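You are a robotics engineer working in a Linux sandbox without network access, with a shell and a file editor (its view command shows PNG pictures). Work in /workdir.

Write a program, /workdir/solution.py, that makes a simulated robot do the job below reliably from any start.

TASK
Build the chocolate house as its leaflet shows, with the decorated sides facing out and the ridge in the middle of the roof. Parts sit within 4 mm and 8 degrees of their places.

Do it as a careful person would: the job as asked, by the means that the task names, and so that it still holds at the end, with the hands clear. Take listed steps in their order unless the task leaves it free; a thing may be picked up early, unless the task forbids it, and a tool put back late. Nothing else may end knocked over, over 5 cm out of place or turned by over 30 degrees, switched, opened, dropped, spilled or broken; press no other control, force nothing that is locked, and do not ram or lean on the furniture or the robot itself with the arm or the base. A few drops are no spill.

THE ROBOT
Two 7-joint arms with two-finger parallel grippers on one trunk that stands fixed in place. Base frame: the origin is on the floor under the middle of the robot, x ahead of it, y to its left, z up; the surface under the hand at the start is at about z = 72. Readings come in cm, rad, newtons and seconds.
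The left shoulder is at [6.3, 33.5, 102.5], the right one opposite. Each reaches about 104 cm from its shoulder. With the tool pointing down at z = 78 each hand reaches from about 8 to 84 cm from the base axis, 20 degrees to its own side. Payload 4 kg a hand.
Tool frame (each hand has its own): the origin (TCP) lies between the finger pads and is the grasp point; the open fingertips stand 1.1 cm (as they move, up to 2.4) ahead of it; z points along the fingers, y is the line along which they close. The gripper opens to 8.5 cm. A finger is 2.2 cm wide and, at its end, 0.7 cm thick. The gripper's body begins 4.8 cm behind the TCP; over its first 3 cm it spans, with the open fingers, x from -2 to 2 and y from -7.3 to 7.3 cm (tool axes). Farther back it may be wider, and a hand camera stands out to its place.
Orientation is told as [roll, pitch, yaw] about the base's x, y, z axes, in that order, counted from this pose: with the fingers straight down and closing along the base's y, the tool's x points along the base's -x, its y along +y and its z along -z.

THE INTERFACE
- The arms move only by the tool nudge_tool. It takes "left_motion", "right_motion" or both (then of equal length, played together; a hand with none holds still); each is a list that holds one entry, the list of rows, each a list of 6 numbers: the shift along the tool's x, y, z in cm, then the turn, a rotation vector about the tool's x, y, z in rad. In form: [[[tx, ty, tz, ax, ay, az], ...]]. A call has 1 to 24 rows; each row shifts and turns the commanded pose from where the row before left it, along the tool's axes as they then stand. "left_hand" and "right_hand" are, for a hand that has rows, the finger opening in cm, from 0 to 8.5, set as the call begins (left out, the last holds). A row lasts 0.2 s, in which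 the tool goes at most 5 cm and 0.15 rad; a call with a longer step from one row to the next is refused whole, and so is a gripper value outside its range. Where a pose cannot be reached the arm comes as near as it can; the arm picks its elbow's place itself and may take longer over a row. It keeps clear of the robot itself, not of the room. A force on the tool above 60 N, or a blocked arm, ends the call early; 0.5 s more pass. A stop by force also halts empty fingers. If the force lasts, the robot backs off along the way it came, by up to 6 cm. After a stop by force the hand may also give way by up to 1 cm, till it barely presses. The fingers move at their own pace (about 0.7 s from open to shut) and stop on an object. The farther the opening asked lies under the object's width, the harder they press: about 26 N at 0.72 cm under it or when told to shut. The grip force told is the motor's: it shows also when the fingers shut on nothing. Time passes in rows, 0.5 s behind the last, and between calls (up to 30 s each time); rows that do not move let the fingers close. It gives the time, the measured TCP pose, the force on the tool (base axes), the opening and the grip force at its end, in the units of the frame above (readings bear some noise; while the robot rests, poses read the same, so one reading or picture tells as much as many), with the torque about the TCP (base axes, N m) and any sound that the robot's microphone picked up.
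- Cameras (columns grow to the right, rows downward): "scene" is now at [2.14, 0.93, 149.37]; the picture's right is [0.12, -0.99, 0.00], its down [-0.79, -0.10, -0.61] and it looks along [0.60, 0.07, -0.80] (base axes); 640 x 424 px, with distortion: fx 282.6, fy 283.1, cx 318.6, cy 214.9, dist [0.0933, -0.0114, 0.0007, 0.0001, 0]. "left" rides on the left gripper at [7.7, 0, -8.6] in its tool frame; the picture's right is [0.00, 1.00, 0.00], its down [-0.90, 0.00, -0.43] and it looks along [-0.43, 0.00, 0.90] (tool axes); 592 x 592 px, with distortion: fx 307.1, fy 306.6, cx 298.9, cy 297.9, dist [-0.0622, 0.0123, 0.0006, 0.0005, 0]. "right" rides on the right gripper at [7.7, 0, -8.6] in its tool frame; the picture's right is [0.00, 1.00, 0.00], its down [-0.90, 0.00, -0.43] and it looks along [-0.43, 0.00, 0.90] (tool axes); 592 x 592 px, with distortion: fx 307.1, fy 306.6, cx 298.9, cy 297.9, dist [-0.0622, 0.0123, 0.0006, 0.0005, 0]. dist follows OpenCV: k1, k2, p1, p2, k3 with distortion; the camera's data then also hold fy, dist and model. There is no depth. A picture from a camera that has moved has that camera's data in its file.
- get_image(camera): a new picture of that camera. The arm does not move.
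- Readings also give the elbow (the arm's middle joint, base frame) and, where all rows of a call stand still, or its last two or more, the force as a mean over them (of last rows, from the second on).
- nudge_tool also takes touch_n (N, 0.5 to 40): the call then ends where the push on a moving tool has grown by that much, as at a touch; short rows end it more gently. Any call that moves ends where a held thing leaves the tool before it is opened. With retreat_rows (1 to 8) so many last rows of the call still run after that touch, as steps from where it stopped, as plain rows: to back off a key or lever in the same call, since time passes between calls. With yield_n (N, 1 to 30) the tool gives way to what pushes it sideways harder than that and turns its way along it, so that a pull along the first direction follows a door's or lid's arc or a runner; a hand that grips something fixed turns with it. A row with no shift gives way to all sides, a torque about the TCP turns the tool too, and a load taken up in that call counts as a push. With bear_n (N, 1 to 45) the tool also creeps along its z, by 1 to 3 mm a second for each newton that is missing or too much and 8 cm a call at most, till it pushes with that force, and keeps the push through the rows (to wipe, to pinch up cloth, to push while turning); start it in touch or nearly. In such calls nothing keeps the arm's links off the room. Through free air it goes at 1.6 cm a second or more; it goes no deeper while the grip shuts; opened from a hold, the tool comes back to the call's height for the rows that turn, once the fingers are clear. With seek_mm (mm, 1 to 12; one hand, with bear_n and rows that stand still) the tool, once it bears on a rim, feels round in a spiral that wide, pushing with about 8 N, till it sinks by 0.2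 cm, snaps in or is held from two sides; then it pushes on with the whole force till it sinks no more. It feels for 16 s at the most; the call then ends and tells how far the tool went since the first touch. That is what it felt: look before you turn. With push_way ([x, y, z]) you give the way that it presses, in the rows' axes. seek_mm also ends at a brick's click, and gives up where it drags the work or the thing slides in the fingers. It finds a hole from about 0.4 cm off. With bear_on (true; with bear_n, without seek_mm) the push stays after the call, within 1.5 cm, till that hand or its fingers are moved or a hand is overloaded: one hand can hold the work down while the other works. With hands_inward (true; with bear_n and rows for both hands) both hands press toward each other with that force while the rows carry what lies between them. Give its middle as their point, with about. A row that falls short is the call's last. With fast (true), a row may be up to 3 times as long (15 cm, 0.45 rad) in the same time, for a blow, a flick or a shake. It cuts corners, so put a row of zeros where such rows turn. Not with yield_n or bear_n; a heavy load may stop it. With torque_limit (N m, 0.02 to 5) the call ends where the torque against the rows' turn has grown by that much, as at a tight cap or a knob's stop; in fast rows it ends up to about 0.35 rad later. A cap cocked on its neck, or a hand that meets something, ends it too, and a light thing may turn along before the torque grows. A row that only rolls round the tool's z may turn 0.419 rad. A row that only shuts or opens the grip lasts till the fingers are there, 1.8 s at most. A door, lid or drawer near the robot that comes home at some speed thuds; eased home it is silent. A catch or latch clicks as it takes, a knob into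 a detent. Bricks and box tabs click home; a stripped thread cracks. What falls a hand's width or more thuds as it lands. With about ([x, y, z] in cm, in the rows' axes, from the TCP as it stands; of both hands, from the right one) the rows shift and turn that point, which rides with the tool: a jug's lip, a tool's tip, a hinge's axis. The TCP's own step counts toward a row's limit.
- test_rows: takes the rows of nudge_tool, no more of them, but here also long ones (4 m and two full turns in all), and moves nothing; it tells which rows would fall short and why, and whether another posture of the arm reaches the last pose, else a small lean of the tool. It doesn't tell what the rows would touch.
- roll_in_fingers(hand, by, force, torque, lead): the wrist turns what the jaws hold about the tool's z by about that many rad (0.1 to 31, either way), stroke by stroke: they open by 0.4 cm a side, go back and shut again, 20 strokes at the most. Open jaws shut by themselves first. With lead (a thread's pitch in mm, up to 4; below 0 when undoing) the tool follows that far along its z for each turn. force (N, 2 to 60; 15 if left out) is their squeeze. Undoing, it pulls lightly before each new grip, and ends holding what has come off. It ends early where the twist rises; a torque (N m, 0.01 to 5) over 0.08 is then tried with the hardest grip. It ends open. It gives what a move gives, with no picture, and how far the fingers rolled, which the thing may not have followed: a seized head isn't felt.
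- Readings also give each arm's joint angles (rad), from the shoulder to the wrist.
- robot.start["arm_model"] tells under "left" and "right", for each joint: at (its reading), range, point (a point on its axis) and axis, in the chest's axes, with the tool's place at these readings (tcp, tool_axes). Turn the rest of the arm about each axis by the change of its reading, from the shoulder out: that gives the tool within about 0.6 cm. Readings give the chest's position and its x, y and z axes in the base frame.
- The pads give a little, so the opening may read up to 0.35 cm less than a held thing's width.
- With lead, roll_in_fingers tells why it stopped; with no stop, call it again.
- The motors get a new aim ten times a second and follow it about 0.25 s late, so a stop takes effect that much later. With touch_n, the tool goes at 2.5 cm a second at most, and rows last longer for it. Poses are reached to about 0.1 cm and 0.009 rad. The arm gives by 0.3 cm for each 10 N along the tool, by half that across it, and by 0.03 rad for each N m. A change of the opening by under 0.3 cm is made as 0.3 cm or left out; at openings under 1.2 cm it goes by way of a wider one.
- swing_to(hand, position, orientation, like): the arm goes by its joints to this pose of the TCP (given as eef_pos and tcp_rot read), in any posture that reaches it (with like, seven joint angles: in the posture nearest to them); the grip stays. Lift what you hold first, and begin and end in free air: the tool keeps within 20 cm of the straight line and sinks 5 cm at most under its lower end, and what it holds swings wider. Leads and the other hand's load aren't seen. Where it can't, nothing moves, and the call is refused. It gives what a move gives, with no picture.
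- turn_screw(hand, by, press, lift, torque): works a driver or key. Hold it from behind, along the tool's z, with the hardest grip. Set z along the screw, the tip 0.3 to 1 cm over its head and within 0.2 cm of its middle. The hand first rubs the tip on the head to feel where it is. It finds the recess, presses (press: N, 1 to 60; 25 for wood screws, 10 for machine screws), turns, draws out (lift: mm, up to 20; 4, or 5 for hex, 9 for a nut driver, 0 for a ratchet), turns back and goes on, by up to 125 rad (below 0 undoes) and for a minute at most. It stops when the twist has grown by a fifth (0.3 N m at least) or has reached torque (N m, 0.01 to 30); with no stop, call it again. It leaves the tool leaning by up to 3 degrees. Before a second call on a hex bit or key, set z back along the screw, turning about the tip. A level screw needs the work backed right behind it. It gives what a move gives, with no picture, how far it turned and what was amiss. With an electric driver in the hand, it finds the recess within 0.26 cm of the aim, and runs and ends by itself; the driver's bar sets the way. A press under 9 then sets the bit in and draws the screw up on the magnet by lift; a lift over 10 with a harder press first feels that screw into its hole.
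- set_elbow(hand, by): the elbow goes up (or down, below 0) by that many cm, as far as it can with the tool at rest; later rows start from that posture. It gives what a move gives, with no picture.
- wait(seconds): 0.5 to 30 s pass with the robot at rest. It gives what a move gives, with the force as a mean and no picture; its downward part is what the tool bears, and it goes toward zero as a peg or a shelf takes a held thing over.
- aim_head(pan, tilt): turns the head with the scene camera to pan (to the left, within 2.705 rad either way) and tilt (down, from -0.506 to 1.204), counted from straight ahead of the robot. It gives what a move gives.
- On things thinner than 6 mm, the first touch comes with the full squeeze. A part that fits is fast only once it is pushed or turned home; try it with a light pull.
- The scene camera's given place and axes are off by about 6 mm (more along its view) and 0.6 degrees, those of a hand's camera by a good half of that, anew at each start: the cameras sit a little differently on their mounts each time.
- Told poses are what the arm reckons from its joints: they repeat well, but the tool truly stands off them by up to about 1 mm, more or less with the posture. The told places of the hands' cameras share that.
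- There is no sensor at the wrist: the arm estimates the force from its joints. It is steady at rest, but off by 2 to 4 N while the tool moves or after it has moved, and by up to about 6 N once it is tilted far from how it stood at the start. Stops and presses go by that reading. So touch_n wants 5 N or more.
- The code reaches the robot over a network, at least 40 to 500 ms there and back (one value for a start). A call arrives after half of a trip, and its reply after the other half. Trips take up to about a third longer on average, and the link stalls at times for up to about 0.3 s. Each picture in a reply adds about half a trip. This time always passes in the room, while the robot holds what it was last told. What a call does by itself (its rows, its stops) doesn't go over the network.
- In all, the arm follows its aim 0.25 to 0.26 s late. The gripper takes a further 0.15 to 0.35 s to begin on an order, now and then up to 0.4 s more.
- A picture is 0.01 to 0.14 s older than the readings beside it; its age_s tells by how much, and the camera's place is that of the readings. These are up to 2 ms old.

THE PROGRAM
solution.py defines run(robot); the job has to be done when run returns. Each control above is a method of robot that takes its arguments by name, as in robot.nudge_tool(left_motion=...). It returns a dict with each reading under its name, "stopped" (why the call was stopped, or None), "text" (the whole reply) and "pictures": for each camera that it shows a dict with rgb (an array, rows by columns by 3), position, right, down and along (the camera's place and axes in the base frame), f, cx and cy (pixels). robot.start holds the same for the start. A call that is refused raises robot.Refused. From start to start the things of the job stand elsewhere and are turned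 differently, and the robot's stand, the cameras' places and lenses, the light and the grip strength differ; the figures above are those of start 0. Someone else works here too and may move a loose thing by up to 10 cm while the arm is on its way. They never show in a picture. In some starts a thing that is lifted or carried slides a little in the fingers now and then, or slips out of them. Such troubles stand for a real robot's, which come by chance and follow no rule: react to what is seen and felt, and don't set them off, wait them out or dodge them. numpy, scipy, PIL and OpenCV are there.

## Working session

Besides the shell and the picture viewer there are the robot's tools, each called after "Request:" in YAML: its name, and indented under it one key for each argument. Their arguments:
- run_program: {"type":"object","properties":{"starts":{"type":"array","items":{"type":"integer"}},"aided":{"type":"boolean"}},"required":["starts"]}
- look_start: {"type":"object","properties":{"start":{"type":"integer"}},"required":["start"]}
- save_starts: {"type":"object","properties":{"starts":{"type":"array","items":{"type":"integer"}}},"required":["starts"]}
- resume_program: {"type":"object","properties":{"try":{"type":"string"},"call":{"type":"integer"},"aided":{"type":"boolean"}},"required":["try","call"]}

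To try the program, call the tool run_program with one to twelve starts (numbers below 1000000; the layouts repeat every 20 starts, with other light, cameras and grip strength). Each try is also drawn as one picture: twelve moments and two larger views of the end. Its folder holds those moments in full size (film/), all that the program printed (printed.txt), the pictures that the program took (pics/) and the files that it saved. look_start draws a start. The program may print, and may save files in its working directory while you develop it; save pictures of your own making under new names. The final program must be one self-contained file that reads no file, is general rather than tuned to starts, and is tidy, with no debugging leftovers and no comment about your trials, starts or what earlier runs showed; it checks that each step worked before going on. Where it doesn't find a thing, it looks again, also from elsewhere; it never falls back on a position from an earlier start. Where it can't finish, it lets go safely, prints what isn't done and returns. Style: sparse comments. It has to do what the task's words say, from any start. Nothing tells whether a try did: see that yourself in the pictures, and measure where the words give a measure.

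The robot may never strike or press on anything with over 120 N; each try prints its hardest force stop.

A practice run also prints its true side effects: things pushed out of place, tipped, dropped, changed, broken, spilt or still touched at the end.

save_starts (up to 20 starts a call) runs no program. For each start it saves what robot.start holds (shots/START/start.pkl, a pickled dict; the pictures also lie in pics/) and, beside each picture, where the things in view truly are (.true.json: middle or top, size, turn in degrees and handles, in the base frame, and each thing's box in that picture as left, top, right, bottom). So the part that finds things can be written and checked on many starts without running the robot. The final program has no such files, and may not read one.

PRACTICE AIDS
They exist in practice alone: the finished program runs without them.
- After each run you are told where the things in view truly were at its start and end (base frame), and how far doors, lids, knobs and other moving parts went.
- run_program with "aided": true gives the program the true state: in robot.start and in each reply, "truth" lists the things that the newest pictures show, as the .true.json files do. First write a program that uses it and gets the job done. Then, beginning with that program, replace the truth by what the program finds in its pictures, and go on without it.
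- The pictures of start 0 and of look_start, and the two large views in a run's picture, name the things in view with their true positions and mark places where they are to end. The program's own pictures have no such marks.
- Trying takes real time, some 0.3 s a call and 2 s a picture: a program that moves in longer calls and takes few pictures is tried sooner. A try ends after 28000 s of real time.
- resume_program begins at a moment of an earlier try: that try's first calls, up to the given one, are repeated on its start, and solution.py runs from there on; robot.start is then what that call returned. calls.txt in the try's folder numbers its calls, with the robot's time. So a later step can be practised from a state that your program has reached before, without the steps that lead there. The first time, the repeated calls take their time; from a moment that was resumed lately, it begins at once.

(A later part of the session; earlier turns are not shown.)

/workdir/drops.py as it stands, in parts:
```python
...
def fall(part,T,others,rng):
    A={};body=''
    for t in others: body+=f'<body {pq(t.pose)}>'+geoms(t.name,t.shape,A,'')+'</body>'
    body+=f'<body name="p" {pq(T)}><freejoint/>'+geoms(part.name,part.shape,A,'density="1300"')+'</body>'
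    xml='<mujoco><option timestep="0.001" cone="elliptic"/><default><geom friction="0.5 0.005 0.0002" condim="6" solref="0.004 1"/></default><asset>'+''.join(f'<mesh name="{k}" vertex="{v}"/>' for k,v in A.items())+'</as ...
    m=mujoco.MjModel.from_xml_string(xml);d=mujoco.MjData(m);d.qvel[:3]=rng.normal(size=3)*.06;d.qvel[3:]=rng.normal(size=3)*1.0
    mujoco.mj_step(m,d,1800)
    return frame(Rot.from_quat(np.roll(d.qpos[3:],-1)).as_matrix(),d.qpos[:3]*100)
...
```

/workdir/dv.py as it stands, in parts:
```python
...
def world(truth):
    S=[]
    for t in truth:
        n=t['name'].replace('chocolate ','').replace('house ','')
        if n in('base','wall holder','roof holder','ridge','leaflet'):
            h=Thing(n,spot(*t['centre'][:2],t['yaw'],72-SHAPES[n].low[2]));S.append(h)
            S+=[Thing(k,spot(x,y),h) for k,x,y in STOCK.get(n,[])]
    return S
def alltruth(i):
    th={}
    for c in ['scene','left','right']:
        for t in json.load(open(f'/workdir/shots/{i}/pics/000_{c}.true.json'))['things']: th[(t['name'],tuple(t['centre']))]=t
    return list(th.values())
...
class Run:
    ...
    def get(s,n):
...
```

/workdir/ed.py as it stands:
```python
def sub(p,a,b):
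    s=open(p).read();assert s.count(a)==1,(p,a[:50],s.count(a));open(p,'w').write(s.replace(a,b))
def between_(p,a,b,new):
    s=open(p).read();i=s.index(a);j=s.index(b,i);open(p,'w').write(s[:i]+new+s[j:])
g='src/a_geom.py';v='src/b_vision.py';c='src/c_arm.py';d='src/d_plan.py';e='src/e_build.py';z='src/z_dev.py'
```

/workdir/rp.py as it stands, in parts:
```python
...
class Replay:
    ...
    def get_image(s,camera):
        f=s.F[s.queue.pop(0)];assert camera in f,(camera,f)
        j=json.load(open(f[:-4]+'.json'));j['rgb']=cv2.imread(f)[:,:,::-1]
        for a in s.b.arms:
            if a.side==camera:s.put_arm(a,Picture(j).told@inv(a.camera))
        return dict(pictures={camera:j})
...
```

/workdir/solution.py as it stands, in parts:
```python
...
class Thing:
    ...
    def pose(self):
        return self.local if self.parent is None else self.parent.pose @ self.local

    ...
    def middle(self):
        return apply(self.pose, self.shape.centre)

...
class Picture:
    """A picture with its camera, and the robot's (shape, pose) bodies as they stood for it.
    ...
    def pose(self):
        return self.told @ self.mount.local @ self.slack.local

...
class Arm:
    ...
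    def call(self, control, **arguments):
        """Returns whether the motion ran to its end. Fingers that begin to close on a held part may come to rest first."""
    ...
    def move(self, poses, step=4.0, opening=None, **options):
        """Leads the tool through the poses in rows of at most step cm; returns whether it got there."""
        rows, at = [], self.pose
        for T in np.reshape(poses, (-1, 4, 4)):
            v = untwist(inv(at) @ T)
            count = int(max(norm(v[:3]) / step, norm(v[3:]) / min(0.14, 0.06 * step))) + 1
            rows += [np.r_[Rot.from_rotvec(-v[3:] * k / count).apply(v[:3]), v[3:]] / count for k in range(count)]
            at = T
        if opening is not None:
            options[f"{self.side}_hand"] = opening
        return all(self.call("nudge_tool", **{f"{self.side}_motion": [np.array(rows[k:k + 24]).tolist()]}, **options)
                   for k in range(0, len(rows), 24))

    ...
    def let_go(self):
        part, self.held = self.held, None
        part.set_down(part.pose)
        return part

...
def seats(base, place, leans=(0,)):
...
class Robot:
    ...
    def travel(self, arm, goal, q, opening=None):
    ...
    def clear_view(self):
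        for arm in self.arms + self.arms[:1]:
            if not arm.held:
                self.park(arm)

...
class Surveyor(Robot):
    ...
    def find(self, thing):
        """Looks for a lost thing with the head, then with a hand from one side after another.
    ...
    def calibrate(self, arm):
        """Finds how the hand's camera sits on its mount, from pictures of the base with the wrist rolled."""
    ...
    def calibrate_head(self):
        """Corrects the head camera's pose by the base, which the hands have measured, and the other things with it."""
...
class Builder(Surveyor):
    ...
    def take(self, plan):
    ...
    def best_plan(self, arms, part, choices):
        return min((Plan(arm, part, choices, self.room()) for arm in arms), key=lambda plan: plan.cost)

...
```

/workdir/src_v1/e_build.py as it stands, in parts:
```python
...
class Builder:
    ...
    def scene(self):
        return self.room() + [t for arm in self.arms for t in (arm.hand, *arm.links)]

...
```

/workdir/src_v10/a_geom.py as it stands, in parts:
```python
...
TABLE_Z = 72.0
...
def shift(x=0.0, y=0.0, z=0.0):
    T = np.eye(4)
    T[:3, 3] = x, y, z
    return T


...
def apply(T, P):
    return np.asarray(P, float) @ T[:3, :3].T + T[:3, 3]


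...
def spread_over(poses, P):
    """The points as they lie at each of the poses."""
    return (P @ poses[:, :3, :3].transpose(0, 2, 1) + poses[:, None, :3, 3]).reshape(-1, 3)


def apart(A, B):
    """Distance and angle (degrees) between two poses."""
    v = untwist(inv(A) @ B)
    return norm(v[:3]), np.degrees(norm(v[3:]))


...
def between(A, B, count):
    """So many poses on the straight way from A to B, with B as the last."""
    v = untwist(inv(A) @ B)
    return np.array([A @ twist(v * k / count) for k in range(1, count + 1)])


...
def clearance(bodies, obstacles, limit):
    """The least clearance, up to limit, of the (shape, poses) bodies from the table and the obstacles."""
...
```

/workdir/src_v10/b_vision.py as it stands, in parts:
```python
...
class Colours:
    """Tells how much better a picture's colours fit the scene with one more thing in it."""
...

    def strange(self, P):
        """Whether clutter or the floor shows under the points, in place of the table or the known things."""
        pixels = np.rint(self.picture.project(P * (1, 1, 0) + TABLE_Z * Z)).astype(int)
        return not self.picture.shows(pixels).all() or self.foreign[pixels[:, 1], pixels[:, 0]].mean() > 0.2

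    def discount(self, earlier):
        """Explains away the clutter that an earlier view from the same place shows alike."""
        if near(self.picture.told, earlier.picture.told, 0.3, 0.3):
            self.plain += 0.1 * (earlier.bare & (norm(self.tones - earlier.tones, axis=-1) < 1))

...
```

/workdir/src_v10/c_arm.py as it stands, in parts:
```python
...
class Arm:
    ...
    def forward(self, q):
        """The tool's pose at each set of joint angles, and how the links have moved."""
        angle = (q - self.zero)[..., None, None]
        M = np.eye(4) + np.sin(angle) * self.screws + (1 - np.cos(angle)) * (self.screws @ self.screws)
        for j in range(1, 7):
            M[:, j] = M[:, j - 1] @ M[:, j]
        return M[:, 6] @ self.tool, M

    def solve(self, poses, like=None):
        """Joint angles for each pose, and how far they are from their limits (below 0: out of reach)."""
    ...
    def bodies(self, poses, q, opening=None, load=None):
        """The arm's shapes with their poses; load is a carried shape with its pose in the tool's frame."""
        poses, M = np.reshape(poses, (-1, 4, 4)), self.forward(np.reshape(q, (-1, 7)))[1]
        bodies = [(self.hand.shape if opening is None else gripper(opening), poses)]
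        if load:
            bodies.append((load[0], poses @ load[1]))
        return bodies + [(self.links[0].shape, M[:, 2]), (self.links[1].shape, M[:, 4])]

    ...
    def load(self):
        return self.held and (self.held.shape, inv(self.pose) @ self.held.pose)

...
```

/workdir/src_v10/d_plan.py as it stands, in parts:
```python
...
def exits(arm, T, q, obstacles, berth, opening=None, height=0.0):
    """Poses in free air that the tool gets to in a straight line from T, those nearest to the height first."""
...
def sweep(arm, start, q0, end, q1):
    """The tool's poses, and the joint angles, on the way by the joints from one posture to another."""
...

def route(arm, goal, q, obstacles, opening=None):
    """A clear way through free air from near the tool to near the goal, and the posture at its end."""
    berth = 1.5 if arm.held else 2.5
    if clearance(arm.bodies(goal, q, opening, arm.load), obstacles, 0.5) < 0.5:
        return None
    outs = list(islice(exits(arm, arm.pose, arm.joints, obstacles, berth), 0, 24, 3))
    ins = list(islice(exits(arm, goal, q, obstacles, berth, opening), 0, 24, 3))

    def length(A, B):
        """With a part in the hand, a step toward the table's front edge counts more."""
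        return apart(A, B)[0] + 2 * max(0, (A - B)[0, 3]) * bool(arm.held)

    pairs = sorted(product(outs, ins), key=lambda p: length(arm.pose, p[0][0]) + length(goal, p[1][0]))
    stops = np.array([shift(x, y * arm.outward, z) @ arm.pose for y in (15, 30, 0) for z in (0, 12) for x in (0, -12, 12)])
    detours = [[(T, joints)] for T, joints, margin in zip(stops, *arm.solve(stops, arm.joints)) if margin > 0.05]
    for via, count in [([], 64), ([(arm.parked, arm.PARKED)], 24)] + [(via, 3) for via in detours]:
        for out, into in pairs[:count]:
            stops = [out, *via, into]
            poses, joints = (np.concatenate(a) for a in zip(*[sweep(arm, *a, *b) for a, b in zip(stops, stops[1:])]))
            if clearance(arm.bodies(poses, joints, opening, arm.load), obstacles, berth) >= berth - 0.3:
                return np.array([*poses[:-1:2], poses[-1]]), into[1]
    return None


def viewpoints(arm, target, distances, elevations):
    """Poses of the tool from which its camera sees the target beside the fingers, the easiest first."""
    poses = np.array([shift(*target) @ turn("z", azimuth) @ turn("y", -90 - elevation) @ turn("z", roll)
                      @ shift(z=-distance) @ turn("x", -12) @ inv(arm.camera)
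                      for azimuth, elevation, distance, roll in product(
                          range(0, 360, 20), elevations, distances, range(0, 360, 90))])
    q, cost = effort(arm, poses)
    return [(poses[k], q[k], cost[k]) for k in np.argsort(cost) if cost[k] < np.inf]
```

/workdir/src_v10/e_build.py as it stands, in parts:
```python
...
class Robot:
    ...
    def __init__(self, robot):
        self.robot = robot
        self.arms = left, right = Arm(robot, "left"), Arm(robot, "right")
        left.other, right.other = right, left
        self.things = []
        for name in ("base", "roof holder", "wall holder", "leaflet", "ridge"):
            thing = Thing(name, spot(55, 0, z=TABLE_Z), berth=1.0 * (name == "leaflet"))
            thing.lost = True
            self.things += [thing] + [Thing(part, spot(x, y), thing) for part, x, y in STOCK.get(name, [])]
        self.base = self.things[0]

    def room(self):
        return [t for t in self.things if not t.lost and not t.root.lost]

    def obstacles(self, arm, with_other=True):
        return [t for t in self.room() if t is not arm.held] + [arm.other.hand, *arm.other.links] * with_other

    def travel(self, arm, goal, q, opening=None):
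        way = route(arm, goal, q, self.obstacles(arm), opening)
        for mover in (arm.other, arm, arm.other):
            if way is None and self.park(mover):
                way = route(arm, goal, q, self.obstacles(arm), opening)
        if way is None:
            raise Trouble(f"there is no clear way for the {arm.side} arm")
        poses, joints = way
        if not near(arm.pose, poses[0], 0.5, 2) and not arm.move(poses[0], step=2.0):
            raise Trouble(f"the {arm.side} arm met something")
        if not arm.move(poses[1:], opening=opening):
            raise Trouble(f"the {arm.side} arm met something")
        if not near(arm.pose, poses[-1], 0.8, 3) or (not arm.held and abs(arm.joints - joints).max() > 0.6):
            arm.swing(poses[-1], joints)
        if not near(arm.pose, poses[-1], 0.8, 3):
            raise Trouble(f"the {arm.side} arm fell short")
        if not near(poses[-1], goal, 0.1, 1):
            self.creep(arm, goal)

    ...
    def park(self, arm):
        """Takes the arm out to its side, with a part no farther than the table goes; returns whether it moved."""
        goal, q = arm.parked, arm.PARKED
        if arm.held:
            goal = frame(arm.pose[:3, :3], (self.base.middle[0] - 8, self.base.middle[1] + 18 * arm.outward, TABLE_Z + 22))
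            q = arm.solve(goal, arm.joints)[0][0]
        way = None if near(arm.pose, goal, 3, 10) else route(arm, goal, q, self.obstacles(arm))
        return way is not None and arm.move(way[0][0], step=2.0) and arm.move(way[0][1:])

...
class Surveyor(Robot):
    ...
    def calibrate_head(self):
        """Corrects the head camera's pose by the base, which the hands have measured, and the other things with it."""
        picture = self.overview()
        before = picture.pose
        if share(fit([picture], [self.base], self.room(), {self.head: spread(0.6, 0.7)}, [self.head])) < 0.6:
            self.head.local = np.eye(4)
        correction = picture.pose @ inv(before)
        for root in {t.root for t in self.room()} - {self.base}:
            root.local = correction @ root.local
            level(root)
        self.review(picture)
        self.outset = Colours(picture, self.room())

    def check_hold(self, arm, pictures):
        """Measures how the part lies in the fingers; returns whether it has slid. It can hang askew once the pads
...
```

```bash
cd /workdir; cat > e1.py <<'EOF'
from ed import *
between_(d,'def route(arm, goal','def viewpoints(','''class Stop:
    """A pose of the tool on a way, with the joint angles for it."""

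    def __init__(self, pose, q):
        self.pose, self.q = pose, q


def within_reach(arm, poses, like):
    return [Stop(T, q) for T, q, margin in zip(poses, *arm.solve(poses, like)) if margin > 0.05]


def short_ways(arm, start, outs, ins, end):
    """Ways as lists of stops: first the straight ones, then those round the arm's own side."""
    pairs = sorted(product(outs, ins), key=lambda p: apart(start.pose, p[0].pose)[0] + apart(end.pose, p[1].pose)[0])
    aside = [shift(x, y * arm.outward, z) @ start.pose for y, z, x in product((15, 30, 0), (0, 12), (0, -12, 12))]
    vias = [(Stop(arm.parked, arm.PARKED), 24)] + [(via, 3) for via in within_reach(arm, aside, start.q)]
    return pairs + [(out, via, into) for via, count in vias for out, into in pairs[:count]]


def careful_ways(arm, start, outs, ins, end, edge):
    """Ways for a carried part: first those that keep it low and away from the table's front edge, over which it could fall."""
    centre = apply(arm.load[1], arm.load[0].centre)

    @lru_cache(maxsize=None)
    def risk(a, b):
        P = np.linspace(apply(a.pose, centre), apply(b.pose, centre), 9)
        inside, _, height = (P[1::2] - (edge, 0, TABLE_Z)).T
        length = max(norm(P[-1] - P[0]), 25 * abs(b.q - a.q).max())
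        return length * np.mean(1 + height / 10 + 40 * np.exp(-inside / (1 + height / 4)))

    sides = np.linspace(apply(start.pose, centre)[1], apply(end.pose, centre)[1], 5)[1:-1]
    places = np.array(list(product((9, 15, 21, 28), sides, (6, 10, 14, 18, 22)))) + (edge, 0, TABLE_Z)
    angles = np.linspace(start.q, end.q, 3)
    vias = [via for T, q in zip(arm.forward(angles)[0], angles)
            for via in within_reach(arm, [shift(*place - apply(T, centre)) @ T for place in places], q)]
    return sorted([*product(outs, ins), *product(outs, vias, ins)],
                  key=lambda way: 10 * len(way) + sum(map(risk, (start, *way), (*way, end))))


def route(arm, goal, q, obstacles, opening=None, edge=None):
    """A clear way through free air from near the tool to near the goal, and the posture at its end.
    The tool rests at its corners. Given the table's edge, a carried part stays over the table."""
    berth = 1.5 if arm.held else 2.5
    if clearance(arm.bodies(goal, q, opening, arm.load), obstacles, 0.5) < 0.5:
        return None

    @lru_cache(maxsize=None)
    def leg(a, b):
        poses, joints = sweep(arm, a.pose, a.q, b.pose, b.q)
        rooms = (clearance(arm.bodies(poses[::k], joints[::k], opening, arm.load), obstacles, berth) for k in (4, 1))
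        return [poses[0], *poses[:-1:2], poses[-1]] if all(room >= berth - 0.3 for room in rooms) else []

    outs = [Stop(*stop) for stop in islice(exits(arm, arm.pose, arm.joints, obstacles, berth), 0, 24, 3)]
    ins = [Stop(*stop) for stop in islice(exits(arm, goal, q, obstacles, berth, opening), 0, 24, 3)]
    ends = Stop(arm.pose, arm.joints), outs, ins, Stop(goal, q)
    for way in careful_ways(arm, *ends, edge) if arm.held and edge else short_ways(arm, *ends):
        if all(leg(via, via) for via in way[1:-1]) and all(map(leg, way, way[1:])):
            return np.concatenate(list(map(leg, way, way[1:])))[1:], way[-1].q
    return None


''')
sub(e,'''        way = route(arm, goal, q, self.obstacles(arm), opening)
        for mover in (arm.other, arm, arm.other):
            if way is None and self.park(mover):
                way = route(arm, goal, q, self.obstacles(arm), opening)
        if way is None:''','''        way = route(arm, goal, q, self.obstacles(arm), opening, self.edge)
        for mover in (arm.other, arm, arm.other):
            if way is None and self.park(mover):
                way = route(arm, goal, q, self.obstacles(arm), opening, self.edge)
        if way is None and arm.held:
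            way = route(arm, goal, q, self.obstacles(arm))
        if way is None:''')
sub(e,"else route(arm, goal, q, self.obstacles(arm))\n        return way","else route(arm, goal, q, self.obstacles(arm), edge=self.edge)\n        return way")
sub(e,"        self.base = self.things[0]\n","        self.base, self.edge = self.things[0], None\n")
sub(e,'''        self.outset = Colours(picture, self.room())
''','''        self.outset = Colours(picture, self.room())
        self.edge = self.outset.front_edge(self.base.middle)
''')
sub(v,'''    def discount(self''','''    def front_edge(self, point):
        """The x at which the table ends between the point and the robot."""
        ends = [next((x for x in np.arange(point[0] - 10, 10, -1) if self.strange(np.linspace((x - 5, y, 0), (x, y, 0), 6), 0.9)), 10)
                for y in point[1] + np.arange(-12, 13, 4)]
        return np.median(ends)

    def discount(self''')
sub(v,"def strange(self, P):","def strange(self, P, most=0.2):")
sub(v,"pixels[:, 0]].mean() > 0.2","pixels[:, 0]].mean() > most")
EOF
python3 e1.py; cat > g62.py <<'EOF'
# routes for the saved carrying moments
from dv import *
import sys
E=pickle.load(open('edges.pkl','rb'));tot=np.zeros(2);ims=[]
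for i in map(int,sys.argv[1:]):
    R=Run(f'/workdir/fake10/{i}');row=[]
    for n in R.snaps:
        k=R.get(n);b,arm=k['b'],k['arm'];e=E[i][1];t=time.time();s=arm.held.name[:2]
        for j,edge in enumerate((None,e)):
            t=time.time();w=route(arm,k['goal'],k['q'],b.obstacles(arm),None,edge)
            if w is None: s+=' NONE';continue
            T=np.array([*between(arm.pose,w[0][0],int(apart(arm.pose,w[0][0])[0]/3)+1),*w[0],*between(w[0][-1],k['goal'],int(apart(k['goal'],w[0][-1])[0]/3)+1)])@arm.load[1];sh=arm.load[0]
            h=np.array([apply(x,sh.corners)[:,2].min()-72 for x in T]);d=spread_over(T,sh.centre[None])[:,0]-e
            r=np.exp(-np.maximum(d,0)/(1.5+.25*h)).sum();tot[j]+=r
            s+=' %.1f'%r+(' %d/%d'%(h.max(),d.min()))*j
        row.append(s+' %.0fs'%(time.time()-t))
    print(i,'|'.join(row[4:5]+row[7:]),[r for r in row if 'NONE' in r],flush=True)
print(tot)
EOF
export OMP_NUM_THREADS=1; python3 g62.py 0 1 2 3 4 5 6 7 8 9 > o1.txt & python3 g62.py 10 11 12 13 14 15 16 17 18 19 > o2.txt; wait; cat o1.txt o2.txt
```

```text
0 do 0.0 0.0 4/16 0s|ri 1.7 0.7 15/6 2s|tr 0.8 0.2 7/7 1s|tr 0.7 0.2 12/9 3s|fe 0.1 0.1 4/12 1s|fe 0.0 0.0 4/14 0s []
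1 do 0.0 0.0 4/15 0s|ri 3.5 1.5 19/6 3s|tr 1.0 0.2 7/8 0s|tr NONE NONE 0s|fe 0.7 0.3 4/9 1s|fe 0.1 0.1 4/12 0s ['tr NONE NONE 0s']
2 do 0.0 0.0 4/14 1s|ri 0.6 0.2 14/6 1s|tr 0.3 0.2 7/8 0s|tr 0.5 0.1 18/11 2s|fe 0.0 0.0 4/17 0s|fe 0.0 0.0 9/13 1s []
3 do 0.2 0.1 4/13 1s|ri 0.9 0.5 16/6 2s|tr 0.9 0.4 7/6 0s|tr NONE NONE 0s|fe 4.2 0.5 4/9 2s|fe 0.3 0.3 4/11 1s ['tr NONE NONE 0s']
4 do 0.3 0.2 7/12 1s|ri 1.3 0.1 14/7 1s|tr 2.7 0.7 14/5 1s|tr 0.7 0.1 10/9 0s|fe NONE NONE 0s|fe 0.1 0.0 12/17 1s ['fe NONE NONE 0s']
5 do 0.0 0.0 4/15 0s|ri 1.3 0.4 16/7 1s|tr 1.5 0.2 7/8 1s|tr NONE NONE 0s|fe 0.0 0.0 4/12 0s|fe NONE NONE 0s ['tr NONE NONE 0s', 'fe NONE NONE 0s']
6 do 0.0 0.0 4/17 0s|ri 1.0 0.5 15/9 1s|tr 1.2 0.4 10/5 1s|tr 1.1 0.2 4/9 1s|fe 0.2 0.1 4/10 1s|fe 0.2 0.1 4/11 0s []
7 do 0.0 0.0 4/16 0s|ri 2.6 0.6 15/8 2s|tr 0.5 0.2 7/8 1s|tr NONE NONE 0s|fe 0.1 0.0 4/14 0s|fe 0.2 0.2 4/8 1s ['ga NONE NONE 0s', 'tr NONE NONE 0s']
8 do 0.0 0.0 4/15 0s|ri 0.9 0.5 14/4 1s|tr 1.4 0.3 7/6 0s|tr 0.9 0.2 4/8 2s|fe 0.0 0.1 4/12 0s|fe 0.8 0.6 4/9 1s []
9 do 0.1 0.0 4/18 1s|ri 1.0 1.2 15/4 2s|tr 1.5 0.1 18/13 3s|tr 0.5 0.5 4/5 1s|fe 0.0 0.0 4/18 0s|fe 0.1 0.0 7/13 0s []
[42.29 14.98]
10 do NONE NONE 0s|ri 1.5 0.5 15/7 2s|tr 0.6 0.2 7/9 0s|tr 0.8 0.2 9/9 2s|fe 0.1 0.1 4/12 0s|fe 0.0 0.0 4/14 0s ['do NONE NONE 0s']
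11 do 0.0 0.0 4/17 1s|ri 1.8 0.7 15/5 2s|tr 0.0 0.0 4/13 0s|tr NONE 0.3 4/8 2s|fe 0.0 0.0 4/16 0s|fe 0.5 0.1 4/13 1s ['tr NONE 0.3 4/8 2s']
12 do 0.2 0.2 5/10 1s|ri 4.8 1.1 15/6 3s|tr 2.8 0.8 10/3 0s|tr 1.5 0.5 6/9 1s|fe 0.3 0.1 7/10 1s|fe 0.2 0.2 4/8 0s []
13 do 0.1 0.0 4/12 0s|ri 3.6 2.2 19/7 2s|tr 1.4 0.4 7/6 1s|tr NONE NONE 0s|fe 0.6 0.4 4/9 2s|fe 0.9 0.4 4/8 1s ['tr NONE NONE 0s']
14 do 0.0 0.0 4/20 0s|ri 11.9 1.9 15/5 2s|tr 1.0 0.2 10/10 1s|tr 8.9 0.1 14/13 2s|fe 0.0 0.1 4/14 1s|fe 0.0 0.0 7/20 0s []
15 do 10.4 0.1 11/18 2s|ri 7.7 0.8 14/2 1s|tr 2.4 1.4 10/6 2s|tr 0.9 0.4 18/12 2s|fe 1.0 0.5 20/14 4s|fe 10.9 0.2 15/11 2s []
16 do 0.1 0.0 11/10 1s|ri 3.9 1.4 15/7 2s|tr 1.8 0.5 14/5 1s|tr 5.1 0.3 18/9 3s|fe 0.4 0.1 7/12 1s|fe 0.0 0.0 4/16 1s []
17 do NONE NONE 0s|ri 1.0 0.5 15/9 1s|tr 0.1 0.1 7/9 1s|tr 0.7 0.2 4/8 2s|fe 0.0 0.0 4/15 0s|fe 0.3 0.3 4/9 1s ['do NONE NONE 0s']
18 do 0.9 0.1 4/12 1s|ri 2.1 0.8 15/6 1s|tr 0.4 0.2 7/7 1s|tr 0.8 0.3 9/9 4s|fe NONE 0.4 4/9 1s|fe 0.5 0.3 4/8 1s ['fe NONE 0.4 4/9 1s']
19 do 0.1 0.1 4/14 1s|ri 5.0 1.4 16/4 2s|tr 0.5 0.3 10/7 1s|tr NONE NONE 0s|fe 0.1 0.1 4/11 0s|fe 1.4 0.5 4/8 3s ['tr NONE NONE 0s']
[106.93  24.78]
```

```bash
cd /workdir; cat > g63.py <<'EOF'
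# front edge as the program finds it
from rp import *
import sys
E=pickle.load(open('edges.pkl','rb'))
for d in sorted(glob.glob('runs/03[56]_*')+glob.glob('runs/045_*')):
    i=int(d.split('start')[1])%20
    fs=[f for f in sorted(glob.glob(d+'/pics/*scene.png'),key=lambda p:int(os.path.basename(p).split('_')[0]))]
    j=json.load(open(fs[2][:-4]+'.json'));j['rgb']=cv2.imread(fs[2])[:,:,::-1]
    W={(t.name,tuple(t.local[:2,3].round()) if t.parent else 0):t for k in (i,i+20) for t in world(alltruth(k))};W=list(W.values())
    c=Colours(Picture(j),W);b=next(t for t in W if t.name=='base')
    print(i,round(c.front_edge(b.middle)-E[i][1],1),end='; ')
EOF
OMP_NUM_THREADS=1 python3 g63.py
cat > x_drop.py <<'EOF'

def run(robot):
    b = Builder(robot); rng = np.random.default_rng()
    for t in b.things:
        if t.lost: b.find(t)
    for a in b.arms: b.calibrate(a)
    b.calibrate_head()
    def truth(name):
        b.clear_view(); return [np.array(t["centre"]) for t in robot.get_image(camera="scene")["truth"] if t["name"].endswith(name)]
    for name, place, dy, hs in (("ridge", 7, -22, (4, 14)), ("tree", 9, -12, (3.5, 5)), ("tree", 9, 0, (3.5, 9)), ("fence", 11, -5, (3.5, 15)), ("fence", 11, 8, (3.5, 15))):
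        try:
            plan = min((b.best_plan(b.arms, t, seats(b.base, place)) for t in b.things if t.name == name), key=lambda p: p.cost)
            before = [c for c in truth(name) if norm(c - plan.part.middle) > 2]
            plan.seat = None; b.take(plan); arm, part = plan.arm, plan.part
            h = rng.uniform(*hs); low = apply(part.pose, part.shape.corners)[:, 2].min()
            T = shift(b.edge + 9 - part.middle[0], b.base.middle[1] + dy + 9 - part.middle[1], TABLE_Z + h - low) @ arm.pose
            b.travel(arm, T, arm.solve(T, arm.joints)[0][0])
            at = part.middle - 9 * Y; row = list(-3.5 * arm.pose[1, :3]) + [0, 0, 0]; up = list(2 * arm.pose[2, :3]) + [0, 0, 0]
            arm.let_go(); b.things.remove(part)
            arm.call("nudge_tool", **{arm.side + "_motion": [[row] * 4 + [up] * 3], arm.side + "_hand": min(8.5, arm.width + 1.2)})
            after = [c for c in truth(name) if all(norm(c - o) > 0.5 for o in before)]
            print(name, "h %.0f" % h, *[(c - at)[:2].round().astype(int) for c in after], end="; ")
        except Trouble as e:
            print(e, end="; ")
            if any(a.held for a in b.arms): return
EOF
cat src/[a-g]*.py x_drop.py > solution.py
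```

```text
10 1.8; 11 0.2; 12 -1.1; 13 -0.4; 14 -0.5; 15 -1.2; 16 -1.0; 17 0.7; 18 -0.3; 19 -2.0; 0 0.2; 1 0.4; 2 -0.2; 3 -0.8; 4 2.1; 5 2.1; 6 0.9; 7 -2.2; 8 -0.6; 9 -0.1; 7 -2.2; 0 0.2; 1 2.4; 2 0.8; 3 -0.8; 4 1.1; 5 0.1; 6 -2.1; 7 -1.2; 8 1.4; 9 -0.1; 
```

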